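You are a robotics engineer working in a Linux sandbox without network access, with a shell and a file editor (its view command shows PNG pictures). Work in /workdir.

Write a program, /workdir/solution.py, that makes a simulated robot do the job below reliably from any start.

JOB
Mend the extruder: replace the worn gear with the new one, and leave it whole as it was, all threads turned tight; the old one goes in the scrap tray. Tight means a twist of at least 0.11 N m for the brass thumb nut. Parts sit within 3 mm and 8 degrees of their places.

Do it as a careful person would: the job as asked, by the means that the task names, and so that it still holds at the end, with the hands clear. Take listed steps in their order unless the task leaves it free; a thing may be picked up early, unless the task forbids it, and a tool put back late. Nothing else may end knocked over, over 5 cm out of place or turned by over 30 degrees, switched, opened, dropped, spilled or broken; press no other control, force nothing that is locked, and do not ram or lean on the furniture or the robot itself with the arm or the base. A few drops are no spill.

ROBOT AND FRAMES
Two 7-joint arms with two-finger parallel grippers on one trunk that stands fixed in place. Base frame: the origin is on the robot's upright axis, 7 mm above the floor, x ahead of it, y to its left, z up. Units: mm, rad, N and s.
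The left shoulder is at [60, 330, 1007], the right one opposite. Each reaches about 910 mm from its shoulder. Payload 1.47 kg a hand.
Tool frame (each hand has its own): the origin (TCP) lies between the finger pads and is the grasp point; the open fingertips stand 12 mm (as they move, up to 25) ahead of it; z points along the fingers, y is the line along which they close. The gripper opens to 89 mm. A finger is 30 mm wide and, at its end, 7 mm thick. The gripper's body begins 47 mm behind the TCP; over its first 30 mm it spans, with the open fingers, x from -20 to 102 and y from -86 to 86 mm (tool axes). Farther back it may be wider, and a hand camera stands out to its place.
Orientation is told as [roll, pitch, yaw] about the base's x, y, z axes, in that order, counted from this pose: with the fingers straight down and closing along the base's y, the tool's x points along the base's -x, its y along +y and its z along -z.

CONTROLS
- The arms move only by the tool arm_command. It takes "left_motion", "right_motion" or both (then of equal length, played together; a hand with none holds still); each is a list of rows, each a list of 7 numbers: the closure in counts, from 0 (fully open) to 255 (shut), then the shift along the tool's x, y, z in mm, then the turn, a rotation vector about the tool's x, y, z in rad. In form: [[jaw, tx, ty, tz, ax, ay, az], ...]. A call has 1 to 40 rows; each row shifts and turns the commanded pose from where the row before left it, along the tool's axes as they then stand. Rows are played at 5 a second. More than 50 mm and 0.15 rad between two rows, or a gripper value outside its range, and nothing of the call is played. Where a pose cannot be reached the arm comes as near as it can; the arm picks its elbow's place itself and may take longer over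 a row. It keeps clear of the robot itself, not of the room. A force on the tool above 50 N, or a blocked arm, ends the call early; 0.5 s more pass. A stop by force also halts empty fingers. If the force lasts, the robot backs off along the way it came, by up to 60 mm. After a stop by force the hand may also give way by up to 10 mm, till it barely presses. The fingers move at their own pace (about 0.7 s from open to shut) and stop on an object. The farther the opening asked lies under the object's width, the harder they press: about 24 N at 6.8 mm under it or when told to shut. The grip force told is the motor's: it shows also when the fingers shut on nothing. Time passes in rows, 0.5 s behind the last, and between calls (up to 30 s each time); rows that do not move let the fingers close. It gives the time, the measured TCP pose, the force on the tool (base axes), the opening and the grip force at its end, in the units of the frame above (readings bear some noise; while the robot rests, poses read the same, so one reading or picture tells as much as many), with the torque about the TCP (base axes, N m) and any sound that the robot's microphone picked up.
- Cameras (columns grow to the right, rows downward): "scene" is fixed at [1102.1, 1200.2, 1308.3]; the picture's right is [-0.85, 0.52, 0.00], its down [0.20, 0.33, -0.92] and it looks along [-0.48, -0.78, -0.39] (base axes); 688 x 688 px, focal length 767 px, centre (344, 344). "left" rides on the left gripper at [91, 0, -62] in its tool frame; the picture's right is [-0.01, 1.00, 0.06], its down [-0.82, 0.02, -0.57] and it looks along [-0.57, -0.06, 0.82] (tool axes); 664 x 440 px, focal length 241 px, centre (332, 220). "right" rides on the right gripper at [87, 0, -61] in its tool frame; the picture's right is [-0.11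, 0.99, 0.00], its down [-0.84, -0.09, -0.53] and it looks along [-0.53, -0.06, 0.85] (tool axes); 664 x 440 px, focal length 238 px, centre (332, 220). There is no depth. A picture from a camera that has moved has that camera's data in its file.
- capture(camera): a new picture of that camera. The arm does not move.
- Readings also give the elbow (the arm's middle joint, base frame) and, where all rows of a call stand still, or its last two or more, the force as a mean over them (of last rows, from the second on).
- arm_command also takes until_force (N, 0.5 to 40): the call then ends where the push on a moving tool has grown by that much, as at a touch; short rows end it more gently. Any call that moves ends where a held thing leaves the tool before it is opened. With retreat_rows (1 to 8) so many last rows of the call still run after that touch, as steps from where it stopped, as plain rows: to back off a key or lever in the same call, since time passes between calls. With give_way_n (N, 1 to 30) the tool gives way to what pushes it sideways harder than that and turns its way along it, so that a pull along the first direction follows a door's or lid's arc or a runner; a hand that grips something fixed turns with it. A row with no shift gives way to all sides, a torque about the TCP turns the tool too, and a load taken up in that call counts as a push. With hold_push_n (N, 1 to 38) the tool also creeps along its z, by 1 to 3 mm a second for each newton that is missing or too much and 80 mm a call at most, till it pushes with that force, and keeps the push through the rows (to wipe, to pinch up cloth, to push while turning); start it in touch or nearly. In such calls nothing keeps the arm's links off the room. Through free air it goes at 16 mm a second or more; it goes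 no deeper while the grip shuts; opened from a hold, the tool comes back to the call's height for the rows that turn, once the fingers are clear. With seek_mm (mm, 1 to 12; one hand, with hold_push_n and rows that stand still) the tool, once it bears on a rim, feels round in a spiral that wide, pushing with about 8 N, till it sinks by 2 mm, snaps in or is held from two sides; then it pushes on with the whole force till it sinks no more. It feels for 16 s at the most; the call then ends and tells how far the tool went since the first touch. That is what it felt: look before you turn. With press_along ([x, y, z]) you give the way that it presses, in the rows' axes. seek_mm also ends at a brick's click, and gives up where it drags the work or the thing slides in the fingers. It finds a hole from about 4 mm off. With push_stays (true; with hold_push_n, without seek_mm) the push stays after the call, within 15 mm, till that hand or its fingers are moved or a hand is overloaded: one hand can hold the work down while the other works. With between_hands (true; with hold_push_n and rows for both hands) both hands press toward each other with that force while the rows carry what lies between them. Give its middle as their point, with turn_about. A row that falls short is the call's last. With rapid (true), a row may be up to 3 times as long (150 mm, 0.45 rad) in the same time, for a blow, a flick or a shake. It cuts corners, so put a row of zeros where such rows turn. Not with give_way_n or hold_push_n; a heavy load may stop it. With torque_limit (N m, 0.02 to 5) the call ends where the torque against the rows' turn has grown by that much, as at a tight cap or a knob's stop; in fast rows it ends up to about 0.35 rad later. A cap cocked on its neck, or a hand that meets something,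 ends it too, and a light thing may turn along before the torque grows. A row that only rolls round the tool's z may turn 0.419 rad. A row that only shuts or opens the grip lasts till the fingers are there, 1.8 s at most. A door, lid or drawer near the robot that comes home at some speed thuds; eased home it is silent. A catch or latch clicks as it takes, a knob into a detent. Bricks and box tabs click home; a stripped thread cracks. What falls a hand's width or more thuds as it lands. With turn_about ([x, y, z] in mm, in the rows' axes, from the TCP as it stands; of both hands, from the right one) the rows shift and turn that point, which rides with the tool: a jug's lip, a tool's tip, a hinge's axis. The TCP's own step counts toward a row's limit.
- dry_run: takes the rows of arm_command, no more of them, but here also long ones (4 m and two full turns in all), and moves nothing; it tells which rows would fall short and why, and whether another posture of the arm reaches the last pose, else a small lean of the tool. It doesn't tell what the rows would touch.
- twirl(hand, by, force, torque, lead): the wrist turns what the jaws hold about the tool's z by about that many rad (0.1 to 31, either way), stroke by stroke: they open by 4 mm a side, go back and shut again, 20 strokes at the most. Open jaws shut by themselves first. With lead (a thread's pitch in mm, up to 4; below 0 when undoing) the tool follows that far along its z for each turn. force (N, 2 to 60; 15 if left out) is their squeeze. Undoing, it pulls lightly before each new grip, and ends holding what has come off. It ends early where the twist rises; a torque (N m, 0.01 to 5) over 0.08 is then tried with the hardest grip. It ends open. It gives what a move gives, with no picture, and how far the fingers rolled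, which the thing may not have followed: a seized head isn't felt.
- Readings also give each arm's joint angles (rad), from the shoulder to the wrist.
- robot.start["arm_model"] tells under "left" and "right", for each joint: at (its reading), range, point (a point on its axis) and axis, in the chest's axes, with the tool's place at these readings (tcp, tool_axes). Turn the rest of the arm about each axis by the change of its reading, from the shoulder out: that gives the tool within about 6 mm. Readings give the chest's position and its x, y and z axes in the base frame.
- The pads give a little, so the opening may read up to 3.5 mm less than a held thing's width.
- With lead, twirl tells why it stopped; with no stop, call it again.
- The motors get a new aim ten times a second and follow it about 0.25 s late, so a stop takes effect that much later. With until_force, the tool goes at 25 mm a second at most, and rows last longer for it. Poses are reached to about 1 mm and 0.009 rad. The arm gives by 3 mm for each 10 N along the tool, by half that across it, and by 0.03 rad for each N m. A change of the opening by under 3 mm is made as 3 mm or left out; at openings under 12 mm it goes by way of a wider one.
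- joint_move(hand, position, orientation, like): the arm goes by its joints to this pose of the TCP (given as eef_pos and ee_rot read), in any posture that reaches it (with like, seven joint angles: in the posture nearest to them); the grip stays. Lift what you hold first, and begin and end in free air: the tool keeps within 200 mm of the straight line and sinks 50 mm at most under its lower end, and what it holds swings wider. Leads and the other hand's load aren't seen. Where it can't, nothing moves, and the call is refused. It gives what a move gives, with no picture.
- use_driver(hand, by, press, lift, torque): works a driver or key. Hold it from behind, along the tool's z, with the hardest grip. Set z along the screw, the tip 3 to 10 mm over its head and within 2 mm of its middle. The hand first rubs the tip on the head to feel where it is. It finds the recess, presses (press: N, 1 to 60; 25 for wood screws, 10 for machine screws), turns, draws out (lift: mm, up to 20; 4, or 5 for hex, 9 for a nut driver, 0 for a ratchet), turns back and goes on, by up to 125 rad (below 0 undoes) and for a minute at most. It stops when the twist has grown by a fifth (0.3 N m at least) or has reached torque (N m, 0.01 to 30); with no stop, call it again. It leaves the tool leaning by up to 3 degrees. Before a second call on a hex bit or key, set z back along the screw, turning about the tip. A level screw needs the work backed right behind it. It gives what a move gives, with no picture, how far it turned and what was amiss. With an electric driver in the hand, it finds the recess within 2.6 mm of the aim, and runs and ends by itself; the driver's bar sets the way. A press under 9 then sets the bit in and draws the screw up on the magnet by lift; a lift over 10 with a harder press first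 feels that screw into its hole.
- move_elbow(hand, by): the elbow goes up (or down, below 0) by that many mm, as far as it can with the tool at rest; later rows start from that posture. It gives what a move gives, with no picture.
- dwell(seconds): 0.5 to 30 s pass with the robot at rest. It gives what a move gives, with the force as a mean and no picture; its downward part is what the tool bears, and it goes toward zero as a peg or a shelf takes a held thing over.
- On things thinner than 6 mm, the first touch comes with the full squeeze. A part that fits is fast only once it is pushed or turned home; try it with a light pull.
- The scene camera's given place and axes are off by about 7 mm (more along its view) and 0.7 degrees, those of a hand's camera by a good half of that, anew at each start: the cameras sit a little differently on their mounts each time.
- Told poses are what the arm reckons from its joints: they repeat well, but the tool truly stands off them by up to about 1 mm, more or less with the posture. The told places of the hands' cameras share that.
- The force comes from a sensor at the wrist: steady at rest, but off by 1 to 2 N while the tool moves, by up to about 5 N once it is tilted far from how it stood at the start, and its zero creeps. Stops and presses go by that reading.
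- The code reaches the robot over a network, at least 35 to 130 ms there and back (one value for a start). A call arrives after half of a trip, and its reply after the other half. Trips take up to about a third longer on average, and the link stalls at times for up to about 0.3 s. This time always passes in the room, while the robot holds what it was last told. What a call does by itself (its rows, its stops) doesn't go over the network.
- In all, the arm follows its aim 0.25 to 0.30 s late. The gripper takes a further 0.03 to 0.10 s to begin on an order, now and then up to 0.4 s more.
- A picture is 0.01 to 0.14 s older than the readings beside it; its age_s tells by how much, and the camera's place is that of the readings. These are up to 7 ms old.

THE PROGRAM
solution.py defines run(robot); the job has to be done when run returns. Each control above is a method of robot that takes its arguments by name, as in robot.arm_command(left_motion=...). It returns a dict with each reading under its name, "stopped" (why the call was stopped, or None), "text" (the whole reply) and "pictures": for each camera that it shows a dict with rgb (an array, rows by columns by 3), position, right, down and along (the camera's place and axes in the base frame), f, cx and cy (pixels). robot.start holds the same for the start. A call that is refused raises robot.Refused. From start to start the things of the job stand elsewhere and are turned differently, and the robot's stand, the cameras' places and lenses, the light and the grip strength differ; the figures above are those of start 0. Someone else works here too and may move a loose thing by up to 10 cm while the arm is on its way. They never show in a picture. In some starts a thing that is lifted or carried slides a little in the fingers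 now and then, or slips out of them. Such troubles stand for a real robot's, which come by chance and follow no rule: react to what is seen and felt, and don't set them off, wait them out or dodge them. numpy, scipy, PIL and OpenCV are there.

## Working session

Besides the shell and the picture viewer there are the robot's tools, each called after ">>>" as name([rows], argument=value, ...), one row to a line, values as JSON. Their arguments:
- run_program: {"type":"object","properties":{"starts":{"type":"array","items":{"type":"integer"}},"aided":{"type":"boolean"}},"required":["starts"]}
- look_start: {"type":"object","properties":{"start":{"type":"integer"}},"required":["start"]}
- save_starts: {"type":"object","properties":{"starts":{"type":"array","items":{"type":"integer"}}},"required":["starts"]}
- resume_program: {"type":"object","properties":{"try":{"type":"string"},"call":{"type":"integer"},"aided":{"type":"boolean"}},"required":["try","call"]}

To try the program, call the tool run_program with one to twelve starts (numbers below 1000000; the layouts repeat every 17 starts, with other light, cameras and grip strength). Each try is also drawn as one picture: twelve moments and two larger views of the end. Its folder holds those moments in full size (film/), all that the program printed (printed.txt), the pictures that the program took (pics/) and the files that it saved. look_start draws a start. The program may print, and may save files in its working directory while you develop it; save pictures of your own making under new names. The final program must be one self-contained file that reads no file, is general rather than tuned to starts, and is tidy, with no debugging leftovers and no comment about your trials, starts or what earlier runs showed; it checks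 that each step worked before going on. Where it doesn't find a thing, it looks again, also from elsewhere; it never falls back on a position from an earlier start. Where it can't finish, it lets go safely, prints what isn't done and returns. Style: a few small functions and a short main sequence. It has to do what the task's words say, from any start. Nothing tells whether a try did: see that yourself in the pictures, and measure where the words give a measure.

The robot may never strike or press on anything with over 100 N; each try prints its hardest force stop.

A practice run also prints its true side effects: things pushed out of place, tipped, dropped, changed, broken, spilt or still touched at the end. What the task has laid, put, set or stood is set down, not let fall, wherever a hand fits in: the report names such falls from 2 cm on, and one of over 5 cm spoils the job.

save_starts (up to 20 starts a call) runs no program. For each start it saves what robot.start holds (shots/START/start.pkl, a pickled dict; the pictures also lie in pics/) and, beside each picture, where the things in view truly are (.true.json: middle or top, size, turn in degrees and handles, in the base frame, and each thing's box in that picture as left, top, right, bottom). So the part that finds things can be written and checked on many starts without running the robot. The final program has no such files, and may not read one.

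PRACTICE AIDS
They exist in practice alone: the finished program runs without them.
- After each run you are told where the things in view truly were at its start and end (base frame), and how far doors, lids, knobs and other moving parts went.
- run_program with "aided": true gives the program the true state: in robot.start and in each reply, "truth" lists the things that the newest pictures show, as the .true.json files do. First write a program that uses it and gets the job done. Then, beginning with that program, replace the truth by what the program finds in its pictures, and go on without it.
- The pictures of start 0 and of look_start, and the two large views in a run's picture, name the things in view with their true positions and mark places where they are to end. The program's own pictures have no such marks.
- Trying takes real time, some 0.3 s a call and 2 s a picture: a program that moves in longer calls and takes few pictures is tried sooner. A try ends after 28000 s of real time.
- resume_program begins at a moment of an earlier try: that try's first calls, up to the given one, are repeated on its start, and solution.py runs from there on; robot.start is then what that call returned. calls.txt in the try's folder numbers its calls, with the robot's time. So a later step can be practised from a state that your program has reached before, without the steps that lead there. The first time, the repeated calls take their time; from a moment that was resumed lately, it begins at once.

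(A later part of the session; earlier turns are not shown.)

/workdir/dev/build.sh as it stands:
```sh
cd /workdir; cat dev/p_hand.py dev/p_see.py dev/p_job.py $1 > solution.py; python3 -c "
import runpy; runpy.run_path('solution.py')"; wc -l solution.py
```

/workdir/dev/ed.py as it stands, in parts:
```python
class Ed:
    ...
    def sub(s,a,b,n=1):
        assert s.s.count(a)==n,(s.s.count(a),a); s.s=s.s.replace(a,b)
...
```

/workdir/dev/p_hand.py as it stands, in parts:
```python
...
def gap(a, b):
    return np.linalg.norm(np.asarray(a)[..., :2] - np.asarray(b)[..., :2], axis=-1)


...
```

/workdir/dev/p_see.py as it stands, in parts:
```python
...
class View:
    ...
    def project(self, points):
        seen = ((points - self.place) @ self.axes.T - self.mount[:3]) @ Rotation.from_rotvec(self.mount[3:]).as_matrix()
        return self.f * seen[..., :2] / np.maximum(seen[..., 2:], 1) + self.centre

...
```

```bash
cd /workdir && cat dev/p_job.py
```

```text
# ---------------------------------------------------------------- the work and the bench

BASE = np.array([130.0, 110.0, 8.0])
BODY_TOP, STUD_TOP, NUT_TOP = 60.0, 107.0, 113.2
STUD_OFFSET, PITCH = 19.0, 0.7
TRAY_FLOOR, TRAY_WALL = 3.5, 6.5
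TIGHT = 0.16
REACHING_LEAN, TIPPING_LEAN = 0.5, 1.15
CELL = 4.0
GRID = np.stack(np.meshgrid(np.arange(300, 950, CELL), np.arange(-600, 700, CELL), indexing="ij"), -1)


@dataclass(eq=False)
class Part(Thing):
    level: float = 0.0  # its foot over the bench when fitted, for an extruder of nominal size
    stud: int = 0  # +1 or -1 for a nut
    hang: float = 2.5  # its foot under the fingertips when held
    twist: float = 0.0  # its yaw less the hand's when held
    best_twist: float = 0.0  # the same for the grip that suits it, give or take half a turn
    fitted: bool = True
    fell: bool = False
    posture: str = UPRIGHT
    pattern: np.ndarray = None
    barred: list = field(default_factory=list)  # yaws at which the fingers met something on their way to it

    @property
    def opening(self):
        return self.width + (11 if self.round else 18)

    @property
    def shift(self):
        """How far along the pads the hand stands off its middle: a part to be tipped is held at their corner."""
        return -9 if self.round and self.posture != UPRIGHT else 0

    def grip_height(self, foot):
        return foot + self.hang + tip_length(self.width)


def make_part(name, colour, width, height, **more):
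    return Part(name, colour, np.array([width, width, height], float), width < 30, **more)


def seated(base, part):
    """The part as it sits on the extruder."""
    xy = base.to_base(np.array([1, 1, 0]) * STUD_OFFSET * part.stud / BASE)[:2]
    return replace(part, xy=xy, z=base.z + part.level * base.width / BASE[0], yaw=base.yaw)


def lookup(table, xy):
    return ndimage.map_coordinates(table, np.moveaxis((xy - GRID[0, 0]) / CELL, -1, 0), order=1, mode="nearest")


def nearest(things, xy):
    return np.min([thing.outside(xy) for thing in things], axis=0, initial=999)


class Bench:
    """What stands where, and where there is room for a part and for the hand."""

    def __init__(self):
        self.nuts = [
            make_part("thumb nut", "brass", 17.3, 13.2, level=100, stud=stud, hang=3, collar=4) for stud in (1, -1)
        ]
        self.plates = [
            make_part("fan", "grey", 50, 11, level=89, best_twist=PI / 2),
            make_part("cooler", "grey", 50, 12, level=77, hang=2),
            make_part("cover", "orange", 50, 17, level=60, best_twist=PI / 2, hang=4),
        ]
        self.hub = make_part("hub", "white", 17.7, 0.1, level=99.8)
        self.worn = make_part("worn gear", "rusty", 15, 15.3, level=60, hang=4)
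        self.new = make_part("new gear", "brass", 15, 15.3, level=60, hang=4, fitted=False)
        self.parts = self.nuts + self.plates + [self.worn, self.new]
        self.base = Thing("extruder", "grey or orange", BASE, False)
        # A tray is known by its rim.
        self.spares = make_part("spares tray", "green", 95, 0.1, level=14)
        self.scrap = make_part("scrap tray", "red", 120, 0.1, level=28)
        self.trays = [self.spares, self.scrap]
        self.bare = np.zeros(GRID.shape[:2])

    def height(self, level):
        return self.base.z + level * self.base.width / BASE[0]

    @property
    def high(self):
        """The TCP's height at which a held part clears the extruder."""
        return self.height(NUT_TOP) + 47

    @property
    def halfway(self):
        """The TCP's height at which a held part clears all else; the arms reach farther there."""
        return self.high - 55

    def tray_at(self, xy):
        return next((tray for tray in self.trays if tray.outside(xy) < 0), None)

    @property
    def stack(self):
        """The extruder's body and the plates that are on it."""
        top = max([self.height(BODY_TOP)] + [seated(self.base, plate).top for plate in self.plates if plate.fitted])
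        return replace(self.base, size=np.array([60, 60, top - self.base.z]))

    def on_base(self, part):
        return self.base.outside(part.xy) < 0.4 * part.width

    def resting(self, part, xy):
        """The part as it rests at xy: in a tray, on the extruder's base or on the bench."""
        part = replace(part, xy=xy)
        part.z = self.base.top if self.on_base(part) else self.base.z + TRAY_FLOOR * bool(self.tray_at(xy))
        return part

    def note_bare(self, view):
        """Count a view's votes on where the bench is bare; the rows with the fingers in them do not vote against."""
        near = gap(GRID, view.place) < 1.8 * (view.place[2] - self.base.z)
        column, row = np.moveaxis(view.project(at_height(GRID, self.base.z)) / view.centre, -1, 0)
        clear = (abs(column - 1) < 1) & (abs(row - 0.6) < 0.6)
        self.bare += near * np.where(view.plan("wood", GRID, self.base.z) > 0.5, 3, -2 * clear)

    def loose(self, but):
        return [part for part in self.parts if not part.fitted and part is not but and part.xy is not None]

    def rooms(self, part):
        """Tables of how far each place lies from anything at all, from tall things, and from the bench's edge."""
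        bare = ndimage.binary_opening(ndimage.binary_closing(self.bare > 0, iterations=2), iterations=3)
        columns = np.flatnonzero(bare.any(0))
        slope, first = stats.siegelslopes(bare.argmax(0)[columns], columns)
        off_bench = np.arange(len(bare))[:, None] < first + slope * np.arange(bare.shape[1]) + 3
        known = nearest([self.base, *self.trays, *self.loose(part)], GRID)
        clutter = ~bare & ~off_bench & (known > 12)
        bulky = ndimage.binary_opening(clutter, np.ones((11, 11)))
        low, tall, edge = (ndimage.distance_transform_edt(~mask) * CELL for mask in (clutter, bulky, off_bench))
        return np.minimum(low, known), np.minimum(tall - 10, self.stack.outside(GRID)), edge

    @staticmethod
    def clearance(low, tall, xy, yaw, opening, leans=()):
        """How far the fingers and the gripper's body stay from things, with the hand down at xy."""
        ahead, aside = heading(yaw), heading(yaw + PI / 2)
        fingers = [(low, x, y * (opening / 2 + 8)) for x in (-15, 0, 15) for y in (-1, -0.6, 0.6, 1)]
        body = [(tall, x, y * (60 + opening / 3)) for x in (-40, 0, 40) for y in np.linspace(-1, 1, 5)]
        camera = [(tall, x, y) for x in (-80, -120) for y in (-45, 0, 45)]
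        leaning = [(low, np.sign(lean) * x, y) for lean in leans if lean for x in (45, 80, 120) for y in (-30, 0, 30)]
        points = fingers + body + camera + leaning
        return np.min([lookup(room, xy + x * ahead + y * aside) for room, x, y in points], axis=0)

    def free_spot(self, part, hands, leans):
        """A place on bare bench that these hands reach, with no part on the way, and the first hand's yaw there."""
        low, tall, edge = self.rooms(part)
        free = (low > 0.6 * part.width + 3) & (edge > 0.5 * part.width + 18)
        free &= np.all([hand.spare(GRID, self.halfway) > 5 - WRIST_UP * min(0, *leans) for hand in hands], axis=0)
        free[::2] = free[:, ::2] = False
        if not free.any():
            raise Failed(f"there is no room for the {part.name}")
        xy = GRID[free]
        wrists = np.linspace(-1, 1, 21) * (0.3 if any(leans) else WRIST_LIMIT - 0.2)
        yaws = np.array([hand.facing(xy[:, None], wrists) for hand in hands])
        rooms = np.minimum(self.clearance(low, tall, xy[:, None], yaws, part.opening, leans), 16 if part.stud else 22)
        rooms[0] -= abs(wrists - hands[0].roll)
        way = nearest(self.loose(part), np.linspace(self.base.xy, xy, 8)).min(0)
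        score = rooms.max(2).min(0) - gap(xy, self.base.xy) / 40 + np.minimum(way, 40) / 5
        score += np.minimum(low[free] - 0.7 * part.width, 18) / 2 + np.minimum(edge[free], 80 + 30 * part.round) / 10
        best = np.argmax(score + sum(np.minimum(hand.spare(xy, self.high), 10) for hand in hands) / 5)
        return xy[best], yaws[0, best, rooms[0, best].argmax()]

    def stud_clearance(self, part, xy, yaw):
        """How far the fingers stay from the studs and their nuts while they close on a part, with the hand at xy."""
        rooms = []
        for nut in self.nuts:
            off = seated(self.base, nut).xy - xy
            along, across = (abs((off * heading(way)).sum(1)) for way in (yaw, yaw + PI / 2))
            room = np.max([along - 15, part.width / 2 - across, across - part.opening / 2 - 8], axis=0)
            rooms.append(room - (nut.width / 2 if nut.fitted else 2.5))
        return np.min(rooms, axis=0)

    def best_grip(self, hand, part):
        """The hand's yaw for taking a loose part, and how far it has to stand off its middle along the pads."""
        low, tall, _ = self.rooms(part)
        if self.tray_at(part.xy):
            low = -self.tray_at(part.xy).outside(GRID) - TRAY_WALL
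        elif self.on_base(part):
            low = tall
        turn = np.arange(-PI, PI, PI / 24 if part.round else PI / 2)
        turn, shift = (table.ravel() for table in np.meshgrid(turn, np.arange(-2, 3) * (4.5 if part.round else 12)))
        yaw = part.yaw - part.best_twist + turn
        wrist, xy = hand.wrist(part.xy, yaw), part.xy + shift[:, None] * heading(yaw)
        perched = part.z > self.base.top + 20
        room = self.stud_clearance(part, xy, yaw) if perched else self.clearance(low, tall, xy, yaw, part.opening)
        score = 3 * np.minimum(room, 2) + 0.1 * np.minimum(room, 15) - 0.4 * abs(shift - part.shift)
        score -= 2 * (wrist > OUTWARD) + 99 * sum(abs(wrap(yaw - barred, PI)) < 0.6 for barred in part.barred[-2:])
        if hand.spare(part.xy, self.halfway) < -1:
            score -= 30 * abs(wrist)
        elif part.posture != UPRIGHT:
            score -= 2 * abs(wrist) + 8 * (part.posture == LYING) * abs(np.sin(turn))
        elif part.round:
            score -= 0.3 * abs(wrist - OUTWARD) if part.stud else 0.1 * abs(wrist - INWARD)
        else:
            on_seat = hand.wrist(self.base.xy, yaw + self.base.yaw - part.yaw)
            score -= 5 * abs(np.sin(turn)) + 3 * (on_seat > OUTWARD) + 20 * (abs(on_seat) > WRIST_LIMIT + 0.1)
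        best = np.argmax(np.where(abs(wrist) < WRIST_LIMIT, score, -np.inf))
        return yaw[best], shift[best]

    def see(self, view, thing, radius):
        """Bring a tray's or a loose part's place up to date; False if the view does not show it."""
        if thing in self.trays:
            return find(view, thing, radius, stretch=0.05)
        others = self.loose(thing) + [seated(self.base, nut) for nut in self.nuts if nut.fitted]
        for other in others:
            view.ignore(other)

        def allowed(xy):
            ground = (lookup(self.bare, xy) > 0) | (nearest([self.base, *self.trays], xy) < 15)
            return ground & (nearest(others, xy) > 3)

        def beside(xy):
            return self.stack.outside(xy) > thing.width / 2 - 10

        low, found = self.resting(thing, thing.xy), []
        if find(view, low, radius, lambda xy: allowed(xy) & beside(xy)):
            low = self.resting(low, low.xy)
            found += [low] if find(view, low, 15, beside) and beside(low.xy) else []
        if gap(thing.xy, self.base.xy) < 60:
            perched = [replace(thing, z=z) for z in (self.stack.top, self.height(STUD_TOP))]
            found += [one for one in perched if find(view, one, 50, allowed) and self.stack.outside(one.xy) < 0]
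        if found:
            best = max(found, key=lambda one: match(view, one))
            thing.xy, thing.z, thing.yaw = best.xy, best.z, best.yaw
        return bool(found)


# ---------------------------------------------------------------- the steps

LOOKOUTS = [(420, 200), (440, -100), (400, 60), (340, 300)]


class Job:
    def __init__(self, robot):
        self.left, self.right, self.bench = Hand(robot, "left"), Hand(robot, "right"), Bench()
        self.working, self.views = self.left, []

    def rise(self, hand):
        """Come up to where the hand clears the extruder; an empty hand also straightens up."""
        high, lean = self.bench.high, hand.lean if hand.holding else 0
        if hand.pos[2] < high - 5 or hand.lean != lean:
            if hand.spare(hand.aim, high) < -1:
                hand.go([*hand.aim[:2], max(hand.aim[2], self.bench.halfway - 5)], lean=max(hand.lean, 0))
            hand.go(hand.within_reach(hand.aim, high), lean=lean)

    def park(self, hand):
        self.rise(hand)
        hand.go(hand.standoff(hand.aim))
        xy = hand.shoulder[:2] * [1, 1.25] + [300, 0]
        hand.go([*xy, PARK_HEIGHT], hand.facing(xy, RIGHTWARD))

    def over(self, hand, xy, yaw, extra=0):
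        """Bring a hand high over a place, with the other hand out of the way."""
        if hand is not self.working:
            self.park(self.working)
            self.working = hand
            way_in = hand.standoff(xy)
            hand.go(way_in, hand.facing(way_in, RIGHTWARD))
        self.rise(hand)
        if hand.cramped:
            hand.unwind()
        hand.go(hand.within_reach(xy, self.bench.high + extra), yaw)

    def straight_over(self, hand, xy, yaw):
        """The same, but lower or leaning if that is what it takes to get right over the place."""
        self.over(hand, xy, yaw)
        if hand.spare(xy, self.bench.high) < 0:
            hand.go([*xy, self.bench.halfway], lean=REACHING_LEAN if hand.spare(xy, self.bench.halfway) < -1 else None)

    def hand_for(self, xy):
        """The left hand if it reaches down there, else whichever is nearer to reaching."""
        return max((self.left, self.right), key=lambda hand: min(0, hand.spare(xy, self.bench.halfway)))

    def find_extruder(self):
        """Look over the bench: its rough height is where two views agree, the extruder is grey under orange."""
        hand, base = self.left, self.bench.base
        self.park(self.right)
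        for xy in LOOKOUTS:
            hand.go(hand.within_reach(xy, PARK_HEIGHT - 20), hand.facing(xy, INWARD))
            self.views.append(hand.look())
            if len(self.views) < 2:
                continue
            base.xy, base.z = np.array([600.0, 200.0]), ground_height(self.views[:2], square(250, 4) + [600, 50])
            for view in self.views:
                def under_cover(xy):
                    orange = view.plan("orange", xy, self.bench.height(70))
                    return (cv2.blur(orange, (25, 25)) > 0.03) & (hand.spare(xy, self.bench.high) > -40)
                rough = search(view, base, 400, under_cover, PI / 2)
                if rough:
                    base.xy, base.yaw = rough.xy, rough.yaw
                    return
        raise Failed("the extruder is nowhere to be seen")

    def measure_extruder(self):
        """Fit the extruder's place and size, and how the left camera truly sits, to looks from all round."""
        hand, bench, base = self.left, self.bench, self.bench.base
        hand.open(89)
        views, roughs = [], []
< truncated lines 301-346 >
...   hand.go([*xy, self.bench.high - 5], exact=True)
        top = self.bench.height(NUT_TOP) + tip_length(0)
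        if not hand.feel(top - 25, 3):
            raise Again("the thumb nut was not felt")
        return hand.pos[2] - top

    def feel_height(self):
        """Correct the heights as seen by a touch."""
        hand, bench = self.left, self.bench
        off = self.touch_nut(max(bench.nuts, key=lambda nut: hand.spare(seated(bench.base, nut).xy, bench.high)))
        self.see_extruder(hand.facing(bench.base.xy, OUTWARD))
        bench.base.z += off
        hand.mount[:3] += self.views[0].axes @ (off * UP)
        for view in self.views:
            bench.note_bare(view)

    def find_trays(self):
        bench = self.bench
        for tray in bench.trays:
            tray.xy, tray.z = np.array([600.0, 0.0]), bench.base.z + tray.level
            if not any(bench.see(view, tray, 400) for view in self.views[1::-1] + self.views[2:]):
                self.locate(self.left, tray)
        bench.new.xy, bench.new.z = bench.spares.xy, bench.base.z + TRAY_FLOOR
        bench.see(self.views[1], bench.new, 55)

    def draw_nearer(self):
        """Slide the extruder a little toward the arm if a nut is out of reach."""
        hand, bench = self.left, self.bench
        short = -min(hand.spare(seated(bench.base, nut).xy, bench.high) for nut in bench.nuts)
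        if short > 0:
            self.straddle(bench.plates[-1])
            hand.shut()
            hand.move(hand.aim - min(short + 5, 35) * turned(hand.bearing(bench.base.xy))[:, 0], step=3)
            bench.base.xy = hand.pos[:2]
            hand.open(bench.plates[-1].opening)

    def straddle(self, part, wrist=INWARD, raised=0):
        """Put the left hand's open fingers round a part that sits on the extruder."""
        hand, bench = self.left, self.bench

        def yaw():
            if part.stud:
                return hand.facing(seated(bench.base, part).xy, wrist)
            middle = hand.facing(bench.base.xy, RIGHTWARD)
            return middle + wrap(bench.base.yaw - part.best_twist - middle, PI)

        self.rise(hand)
        hand.open(70)
        view = self.see_extruder(yaw())
        seat = seated(bench.base, part)
        seat.z += raised
        if part.stud:
            find(view, seat, 4)
        elif not part.fell:
            part.pattern = pattern(view, seat)
        hand.open(part.opening)
        hand.go([*seat.xy, bench.high - 10], yaw(), exact=True)
        hand.lower(part.grip_height(seat.z))

    def take_off(self, part):
        hand = self.left
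        self.straddle(part)
        if abs(hand.shut() - part.width) > 3.5:
            raise Again(f"the fingers missed the {part.name}")
        if part.stud:
            stops = (hand.twirl(by=-31, lead=-PITCH, torque=0.6, force=20) for _ in range(5))
            if not any("come off" in stop for stop in stops):
                raise Again("the thumb nut did not come off")
        part.yaw, part.posture = self.bench.base.yaw, UPRIGHT
        hand.holding, part.twist, part.fitted = part, part.yaw - hand.yaw, False
        if hand.feel(part.grip_height(self.bench.height(STUD_TOP) + 6), 10):
            hand.open(part.opening)
            raise Again(f"the {part.name} is stuck")

    def locate(self, hand, thing, yaw=None):
        """Find a tray or a loose part: from over where it was, then from higher up and from other sides."""
        looks = [(thing.xy, yaw, 0, 120)] * (yaw is not None)
        looks += [(thing.xy, hand.facing(thing.xy, wrist), 60, 220) for wrist in (OUTWARD, RIGHTWARD, INWARD)]
        looks += [(xy, hand.facing(xy, INWARD), 120, 450) for xy in LOOKOUTS[:2]]
        for xy, look_yaw, extra, radius in looks:
            self.over(hand, xy, look_yaw, extra)
            view = hand.look()
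            for tray in self.bench.trays:
                if tray is not thing and gap(tray.xy, thing.xy) < 110:
                    self.bench.see(view, tray, 110)
            if self.bench.see(view, thing, radius):
                return
        raise Failed(f"the {thing.name} is nowhere to be seen")

    def aim_camera(self, hand, part):
        """Work out where a hand's camera truly sits from three looks at the same part."""
        sightings = []
        for wrist, back in ((OUTWARD, 0), (INWARD, 0), (INWARD, 100)):
            self.over(hand, part.xy - back * heading(hand.bearing(part.xy)), hand.facing(part.xy, wrist))
            view = hand.look()
            if self.bench.see(view, part, 25):
                sightings.append((view, view.project(part.to_base(UP))))

        def errors(numbers):
            hand.mount[:3] = numbers[2:]
            return np.hstack([view.project([*numbers[:2], part.top]) - at for view, at in sightings] + [hand.mount / 20])

        result = least_squares(errors, [*part.xy, 0, 0, 0])
        if len(sightings) < 2 or result.cost > 3:
            hand.mount[:] = 0
            raise Again(f"the looks at the {part.name} do not agree")
        part.xy = result.x[:2]

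    def close_in(self, hand, part):
        """Bring the open fingers just over a loose part, by a close look; returns their shift along the pads."""
        bench, before = self.bench, replace(part)
        yaw, shift = bench.best_grip(hand, part)
        self.straight_over(hand, part.xy, yaw)
        hand.open(part.opening)
        if hand.feel(min(part.grip_height(part.z) + 40, bench.high), 6):
            part.barred.append(yaw)
            raise Again(f"the hand met something over the {part.name}")
        view = hand.look()
        if not bench.see(view, part, 10) and not search(view, part, 5):
            raise Again(f"the {part.name} is no longer there")
        if part.round and not hand.lean:
            part.posture = posture(view, part)
            part.yaw = groove_yaw(view, part) if part.posture == LYING else part.yaw
        elif part.fell and not hand.lean and not bench.on_base(part):
            part.posture, part.yaw = plate_posture(view, part, part.pattern)
        turn = wrap(part.yaw - before.yaw, PI if part.round else 2 * PI)
        if part.posture != before.posture or abs(turn) > 0.4:
            raise Again(f"the {part.name} rests {part.posture} and needs another grip")
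        part.twist = part.yaw - yaw - turn
        hand.go([*(part.xy + shift * heading(yaw + turn)), hand.aim[2] - 6], yaw + turn, exact=True)
        return shift

    def pick(self, hand, part):
        """Grip a loose part; one that is too close to something is first moved clear."""
        if not hand.mount.any():
            self.aim_camera(hand, part)
        shift = self.close_in(hand, part)
        met = hand.feel(part.grip_height(part.z) + 8 * hand.lean, 3)
        part.barred += [hand.yaw] * met
        if hand.pos[2] - tip_length(part.width) > part.top - 2:
            raise Again(f"the fingers did not get down to the {part.name}")
        if abs(hand.shut() - part.width) > (5.5 if part.round else 3.5):
            raise Again(f"the fingers missed the {part.name}")
        hand.holding, part.barred = part, []
        askew = part.posture == LYING and abs(np.sin(part.twist)) > 0.3 if part.round else self.bench.on_base(part)
        if met or askew or shift != part.shift:
            self.move_clear(hand, part)
            raise Again(f"the {part.name} had to be moved clear")

    def move_clear(self, hand, part):
        """Slide the held part to the middle of its tray, or else put it on a free spot."""
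        tray = self.bench.tray_at(part.xy)
        if tray:
            hand.go(hand.aim + 3 * UP)
            hand.move([*tray.xy, hand.aim[2]], step=4, until_force=4)
            hand.feel(part.grip_height(part.z), 3)
            hand.open(part.opening)
        else:
            self.set_aside(hand)

    def set_down(self, hand, xy, yaw, lean=None):
        part, floor = hand.holding, self.bench.resting(hand.holding, xy).z
        self.straight_over(hand, xy, yaw)
        if lean:
            hand.go(hand.aim, lean=lean)
        hand.feel(part.grip_height(floor) - 9, 3)
        if hand.pos[2] > part.grip_height(floor) + 12:
            self.bench.bare[gap(GRID, xy) < 25] = 0
            raise Again(f"the place for the {part.name} is not free")
        part.z = floor
        hand.open(part.opening)
        self.rise(hand)

    def set_aside(self, *hands, lean=None):
        """Put what the first hand holds on a free spot that all these hands reach."""
        hand = hands[0]
        self.set_down(hand, *self.bench.free_spot(hand.holding, hands, [lean or hand.lean]), lean)

    def turn_over(self, hand):
        """Roll the held plate onto its edge, and from there onto its other face."""
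        plate, back = hand.holding, TIPPING_LEAN - PI / 2
        xy, yaw = self.bench.free_spot(plate, [hand], [back, TIPPING_LEAN])

        def fingertips_to(height, lean):
            fingers = tip_length(plate.width) * np.append(np.sin(lean) * heading(yaw), np.cos(lean))
            hand.go([*xy, plate.z + height] + fingers, lean=lean)

        self.set_down(hand, xy, yaw)
        fingertips_to(40, back)
        for height in (8, 16):
            fingertips_to(height, back)
            hand.shut()
            fingertips_to(50, back)
            fingertips_to(50, TIPPING_LEAN)
            hand.feel(plate.z, 3)
            hand.open(plate.opening)
        plate.posture = UPRIGHT

    def get(self, hand, part):
        """End with the part upright in this hand; what only the other hand reaches goes by way of the bench."""
        bench = self.bench
        if not part.fitted and not self.working.holding:
            taker = hand if hand.spare(part.xy, bench.halfway) > 0 else self.hand_for(part.xy)
            taker = self.left if bench.on_base(part) else taker
            self.rise(taker)
            taker.open(70)
            self.locate(taker, part, bench.best_grip(taker, part)[0])
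            seat = seated(bench.base, part)
            part.fitted = gap(part.xy, seat.xy) < 7 and abs(part.z - seat.z) < 10
            if taker.spare(part.xy, bench.halfway) < (-110 if taker is self.hand_for(part.xy) else 0):
                raise Again(f"the {part.name} is out of the {taker.side} hand's reach")
            if not part.fitted:
                self.pick(taker, part)
        if part.fitted:
            self.take_off(part)
        if self.working.lean or part.shift:
            self.set_aside(self.working, lean=self.working.lean or TIPPING_LEAN)
            raise Again(f"the {part.name} had to be fetched nearer or tipped over")
        if part.posture != UPRIGHT:
            self.turn_over(self.working)
            raise Again(f"the {part.name} had to be turned over")
        if self.working is not hand:
            self.set_aside(self.working, hand)
            self.get(hand, part)

    def lay_aside(self, part):
        self.get(self.left, part)
        self.set_aside(self.left)

    def scrap(self, part):
        tray = self.bench.scrap
        hand = self.hand_for(tray.xy)
        self.get(hand, part)
        self.locate(hand, tray, hand.facing(tray.xy, INWARD))
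        xy = hand.within_reach(tray.xy, self.bench.halfway)[:2]
        self.set_down(hand, xy, self.bench.best_grip(hand, replace(part, xy=xy))[0])
        self.locate(hand, part, hand.yaw)
        if self.bench.tray_at(part.xy) is not tray:
            raise Again(f"the {part.name} is not in the scrap tray")

    def put_on(self, part):
        hand, bench = self.left, self.bench
        self.get(hand, part)
        if part.round:
            middle = hand.facing(bench.base.xy, RIGHTWARD)
            yaw = hand.facing(bench.base.xy, OUTWARD) if part.stud else middle + wrap(bench.base.yaw - middle, PI)
            part.twist = bench.base.yaw - yaw
        self.see_extruder(bench.base.yaw - part.twist)
        seat = seated(bench.base, part)
        z = part.grip_height(seat.z)
        hand.go([*seat.xy, part.grip_height(bench.height(STUD_TOP) + 14)], seat.yaw - part.twist, exact=True)
        met = hand.feel(z - 5)
        if hand.pos[2] > z + 5.3:
            hand.play(STILL * 3, hold_push_n=8, seek_mm=6)
        elif met and not part.stud:
            hand.play(STILL * 3, hold_push_n=8)
        if not met or not z - 4 < hand.pos[2] < z + 11 or (part.stud and not self.start_thread()):
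            self.rise(hand)
            self.lay_aside(part)
            raise Again(f"the {part.name} did not go on")
        hand.open(part.opening)
        part.fitted = True
        hand.feel(part.grip_height(bench.height(STUD_TOP) + 14), 10)

    def start_thread(self):
        """Give the held nut half a turn on its stud; True if it then stands a light pull."""
        hand = self.left
        hand.play([[0, 0, 0, 0, 0, 0.3]] * 10, hold_push_n=4)
        start = hand.pos
        hand.feel(start[2] + 8, 9)
        caught = hand.pos[2] < start[2] + 2.5
        if caught:
            hand.move(start + 0.5 * UP)
        return caught

    def tighten(self, nut):
        if not nut.fitted:
            self.put_on(nut)
        self.straddle(nut, OUTWARD, 3.5)
        stops = (self.left.twirl(by=31, lead=PITCH, torque=TIGHT) for _ in range(4))
        if not any("torque asked for" in stop for stop in stops):
            nut.fitted = self.left.read("width") > nut.width / 2
            raise Again("the thumb nut did not come tight")
        if self.touch_nut(nut) > 2:
            raise Again("the thumb nut stopped short of its seat")

    def attempt(self, step, *parts):
        for _ in range(16):
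            try:
                return step(*parts)
            except Again as trouble:
                print(f"Trying again: {trouble}.")
                if not self.working.holding and self.working.jaw == 255:
                    self.working.open(self.working.read("width") + 10)
        raise Failed("it went amiss too often")

    def stand_clear(self):
        """Set down what is still held and take the hand out of the way."""
        hand = self.working
        if hand.holding:
            self.set_aside(hand)
        self.park(hand)


def carry_out(job, robot, steps):
    for done, step in enumerate(steps):
        try:
            job.attempt(*step)
        except (Failed, robot.Refused) as trouble:
            left = [" ".join([step.__name__, *(part.name for part in parts)]) for step, *parts in steps[done:]]
            print(f"Stopped: {trouble}. Not done: {', '.join(left).replace('_', ' ')}.")
            return


def run(robot):
    job = Job(robot)
    bench = job.bench
    steps = [(job.find_extruder,), (job.measure_extruder,), (job.feel_height,), (job.find_trays,), (job.draw_nearer,)]
    steps += [(job.lay_aside, part) for part in bench.nuts + bench.plates]
    steps += [(job.scrap, bench.worn)]
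    steps += [(job.put_on, part) for part in [bench.new, *bench.plates[::-1], *bench.nuts]]
    steps += [(job.tighten, nut) for nut in bench.nuts]
    carry_out(job, robot, steps)
    carry_out(job, robot, [(job.stand_clear,)])
```

```bash
cd /workdir && grep -n "def measure_extruder" dev/p_job.py && sed -n 294,352p dev/p_job.py; cat dev/p_log.py; cat dev/ed.py; awk 'length>120 {print FILENAME": "FNR": "length}' dev/p_hand.py dev/p_see.py dev/p_job.py; ls; ls tries 2>/dev/null | tail
```

```text
296:    def measure_extruder(self):
        raise Failed("the extruder is nowhere to be seen")

    def measure_extruder(self):
        """Fit the extruder's place and size, and how the left camera truly sits, to looks from all round."""
        hand, bench, base = self.left, self.bench, self.bench.base
        hand.open(89)
        views, roughs = [], []
        for wrist, extra in ((INWARD, 80), (INWARD, 0), (RIGHTWARD, 0), (OUTWARD, 0)):
            self.over(hand, base.xy - extra / 2 * heading(hand.bearing(base.xy)), hand.facing(base.xy, wrist), extra)
            views.append(hand.look())
            roughs.append(search(views[-1], base, 120, turn=PI / 2) or base)
            base.xy = roughs[-1].xy

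        def build(numbers):
            hand.mount[:] = numbers[5:]
            plate = replace(base, xy=numbers[:2], z=numbers[2], yaw=numbers[3], size=numbers[4] * BASE)
            marks = [replace(seated(plate, mark), size=numbers[4] * mark.size) for mark in [bench.hub, *bench.nuts]]
            return [plate, *marks]

        spread = [20, 20, 30, 0.5, 0.05, *MOUNT_SPREAD]
        for yaw in [rough.yaw + quarter for rough in roughs for quarter in (0, PI / 2)]:
            guess = [*(roughs[1].xy + roughs[3].xy) / 2, base.z, yaw, 0.97, *np.zeros(6)]
            (plate,) = fit(views, lambda numbers: build(numbers)[:1], guess, spread, (16, 10, 6, 3))
            guess = [*plate.xy, plate.z, plate.yaw, plate.width / BASE[0], *np.zeros(6)]
            things = fit(views + self.views, build, guess, spread, (12, 8, 5, 3, 2))
            if min(np.mean([match(view, thing) for thing in things]) for view in views) > 0.5:
                break
        else:
            hand.mount[:] = 0
            raise Again("the looks at the extruder do not agree")
        bench.base = things[0]
        self.views += views
        for part in [bench.hub, *bench.parts]:
            part.size = part.size * bench.base.width / BASE[0]

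    def see_extruder(self, yaw):
        """Look at the extruder from above, note where it stands now, and return the view."""
        hand, base = self.left, self.bench.base
        for look_yaw, extra in ((yaw, 0), (hand.facing(base.xy, INWARD), 80), (hand.facing(base.xy, OUTWARD), 80)):
            self.over(hand, base.xy, look_yaw, extra)
            view, before = hand.look(), base.xy
            if find(view, base, 120):
                if extra or gap(before, base.xy) > 20:
                    raise Again("the extruder has been moved")
                return view
        raise Failed("the extruder is nowhere to be seen")

    def touch_nut(self, nut):
        """How far a nut's top is felt to lie over where a tight nut's should."""
        hand, xy = self.left, seated(self.bench.base, nut).xy
        self.rise(hand)
        hand.shut()
        hand.go([*xy, self.bench.high - 5], exact=True)
        top = self.bench.height(NUT_TOP) + tip_length(0)
        if not hand.feel(top - 25, 3):
            raise Again("the thumb nut was not felt")
        return hand.pos[2] - top

    def feel_height(self):


# ---- dev only
import pickle, time, functools, builtins
class _Spy:
    def __init__(s, robot):
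        s.r=robot; s.start=robot.start; s.Refused=robot.Refused; s.log=[]; s.n=0; s.last=robot.start
        s.log.append(('start',{},s.small(robot.start)))
    def small(s,r):
        r=dict(r); r['pictures']={c:dict(p,rgb=cv2.imencode('.png',p['rgb'],[cv2.IMWRITE_PNG_COMPRESSION,1])[1].tobytes()) for c,p in r.get('pictures',{}).items()}
        if 'truth' in r: r['truth']=[t for t in r['truth'] if any(w in t['name'] for w in ('gear','extruder','cool','nut','tray'))]
        return r
    def __getattr__(s, name):
        f=getattr(s.r,name)
        def call(**k):
            r=f(**k); s.n+=1; s.last=r
            s.log.append((name,k,s.small(r)))
            if name=='capture': s.log.append(('print',{},'LOOK '+'/'.join(_ST)))
            for key in r:
                if not key.startswith(('left_','right_','chest','clock','stopped','pictures','truth','text','taken','strokes','fingers rolled','left joints','right joints','head pan')): print('  KEY',key,r[key])
            st=r.get('stopped')
            if st and 'changed by as much' not in st: print('  STOP',st[:150])
            if name=='twirl': print('  twirl',r.get('fingers rolled'),r['left_eef_pos'])
            return r
        return call
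    def save(s):
        for n,k,r in s.log:
            if isinstance(r,dict):
                for p in r.get('pictures',{}).values(): p['rgb']=cv2.imencode('.webp',cv2.imdecode(np.frombuffer(p['rgb'],np.uint8),1),[cv2.IMWRITE_WEBP_QUALITY,101])[1].tobytes()
        pickle.dump(s.log,open('log.pkl','wb'))
_ST=[]
def _trace(cls,name,show=True):
    f=getattr(cls,name)
    @functools.wraps(f)
    def g(self,*a,**k):
        tag=name+''.join(':'+(x.name if hasattr(x,'name') else x.side) for x in a if hasattr(x,'name') or hasattr(x,'side'))
        _ST.append(tag)
        if show: _say('>',tag)
        try:
            r=f(self,*a,**k)
            if isinstance(r,(float,bool,np.bool_,tuple)): _say('<',tag,*(r if isinstance(r,tuple) else [r]))
            return r
        finally: _ST.pop()
    setattr(cls,name,g)
for _n in [n for n in vars(Job) if not n.startswith('_') and n not in('rise','over','hand_for','attempt','park')]: _trace(Job,_n,_n not in('get','see_extruder','straddle'))
for _n in ('free_spot','best_grip'): _trace(Bench,_n,False)
_trace(Hand,'unwind')
_TN={'thumb nut':'brass thumb nut','fan':'cooling fan','hub':'cooling fan','cooler':'finned cooler','cover':'gear cover'}
_find=find
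def find(view,thing,*a,**k):
    ok=_find(view,thing,*a,**k)
    T=[t for t in SPY.last.get('truth',[]) if t['name']==_TN.get(thing.name,thing.name) and 'centre' in t]
    e=''
    if T:
        t=min(T,key=lambda t:gap(t['centre'],thing.xy)); e='err %s dz %.1f yaw %.1f tilt %s'%((thing.xy-t['centre'][:2]).round(1),thing.z-t['foot_top_z'][0],0 if thing.round else np.degrees(wrap(thing.yaw-np.radians(t['yaw']),PI/2)),t['tilt'])
    _say('   find',thing.name,ok,thing.xy.round(1),'w %.1f m %.2f'%(thing.width,match(view,thing)),e)
    return ok
_feel=Hand.feel
def feel(self,z,*a,**k):
    r=_feel(self,z,*a,**k)
    if r: _say('   met',round(self.pos[2]-z,1),'short of aim')
    return r
Hand.feel=feel
def _say(*a,loud=False):
    m=' '.join(str(np.round(x,2)) if isinstance(x,(np.ndarray,float)) else str(x) for x in a)
    SPY.log.append(('print',{},m)); _OUT.write('[%d] %s\n'%(SPY.n,m)); _OUT.flush()
    if loud and not m.startswith('  '): builtins.print('[%d]'%SPY.n,m)
_run=run
def run(robot):
    global SPY,_OUT
    SPY=_Spy(robot); _OUT=open('trace.txt','w')
    globals()['print']=lambda *a:_say(*a,loud=True)
    try: _run(SPY)
    except Exception as e:
        import traceback; _say(traceback.format_exc()); builtins.print('[%d] EXC'%SPY.n,repr(e))
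    finally: SPY.save()
class Ed:
    def __init__(s,n): s.p=f'/workdir/dev/p_{n}.py'; s.s=open(s.p).read()
    def sub(s,a,b,n=1):
        assert s.s.count(a)==n,(s.s.count(a),a); s.s=s.s.replace(a,b)
    def between(s,a,b,new):
        assert s.s.count(a)==1,(s.s.count(a),a)
        i=s.s.index(a); j=s.s.index(b,i+1) if b else len(s.s); s.s=s.s[:i]+new+s.s[j:]
    def __enter__(s): return s
    def __exit__(s,t,*a):
        if not t: open(s.p,'w').write(s.s)
dev/p_job.py: 446: 121
dev
out
pics
runs
shots
solution.py
start0
```

```bash
cd /workdir/dev && python3 - <<'E'
from ed import Ed
with Ed('job') as e:
    e.sub("if extra or gap(before, base.xy) > 20:","if gap(before, base.xy) > 20:")
    e.sub("""            hand.mount[:3] = numbers[2:]
            return np.hstack([view.project([*numbers[:2], part.top]) - at for view, at in sightings] + [hand.mount / 20])
""","""            top, hand.mount[:3] = [*numbers[:2], part.top], numbers[2:]
            return np.hstack([view.project(top) - pixel for view, pixel in sightings] + [hand.mount / 20])
""")
E
cd /workdir && sh dev/build.sh dev/p_log.py && cp solution.py dev/sol_034.py; awk 'length>120 {print FILENAME": "FNR": "length}' dev/p_hand.py dev/p_see.py dev/p_job.py; python3 -m pyflakes solution.py 2>&1 | head; ls runs | tail -15; df -h /workdir | tail -1
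```

```text
1187 solution.py
python3.13: No module named pyflakes
031_start310
031_start311
032_start304
033_start311
033_start312
033_start313
033_start314
033_start315
033_start316
033_start317
033_start318
033_start319
033_start320
033_start321
033_start322
/dev/vda        252G  7.4G   74G  10% /
```

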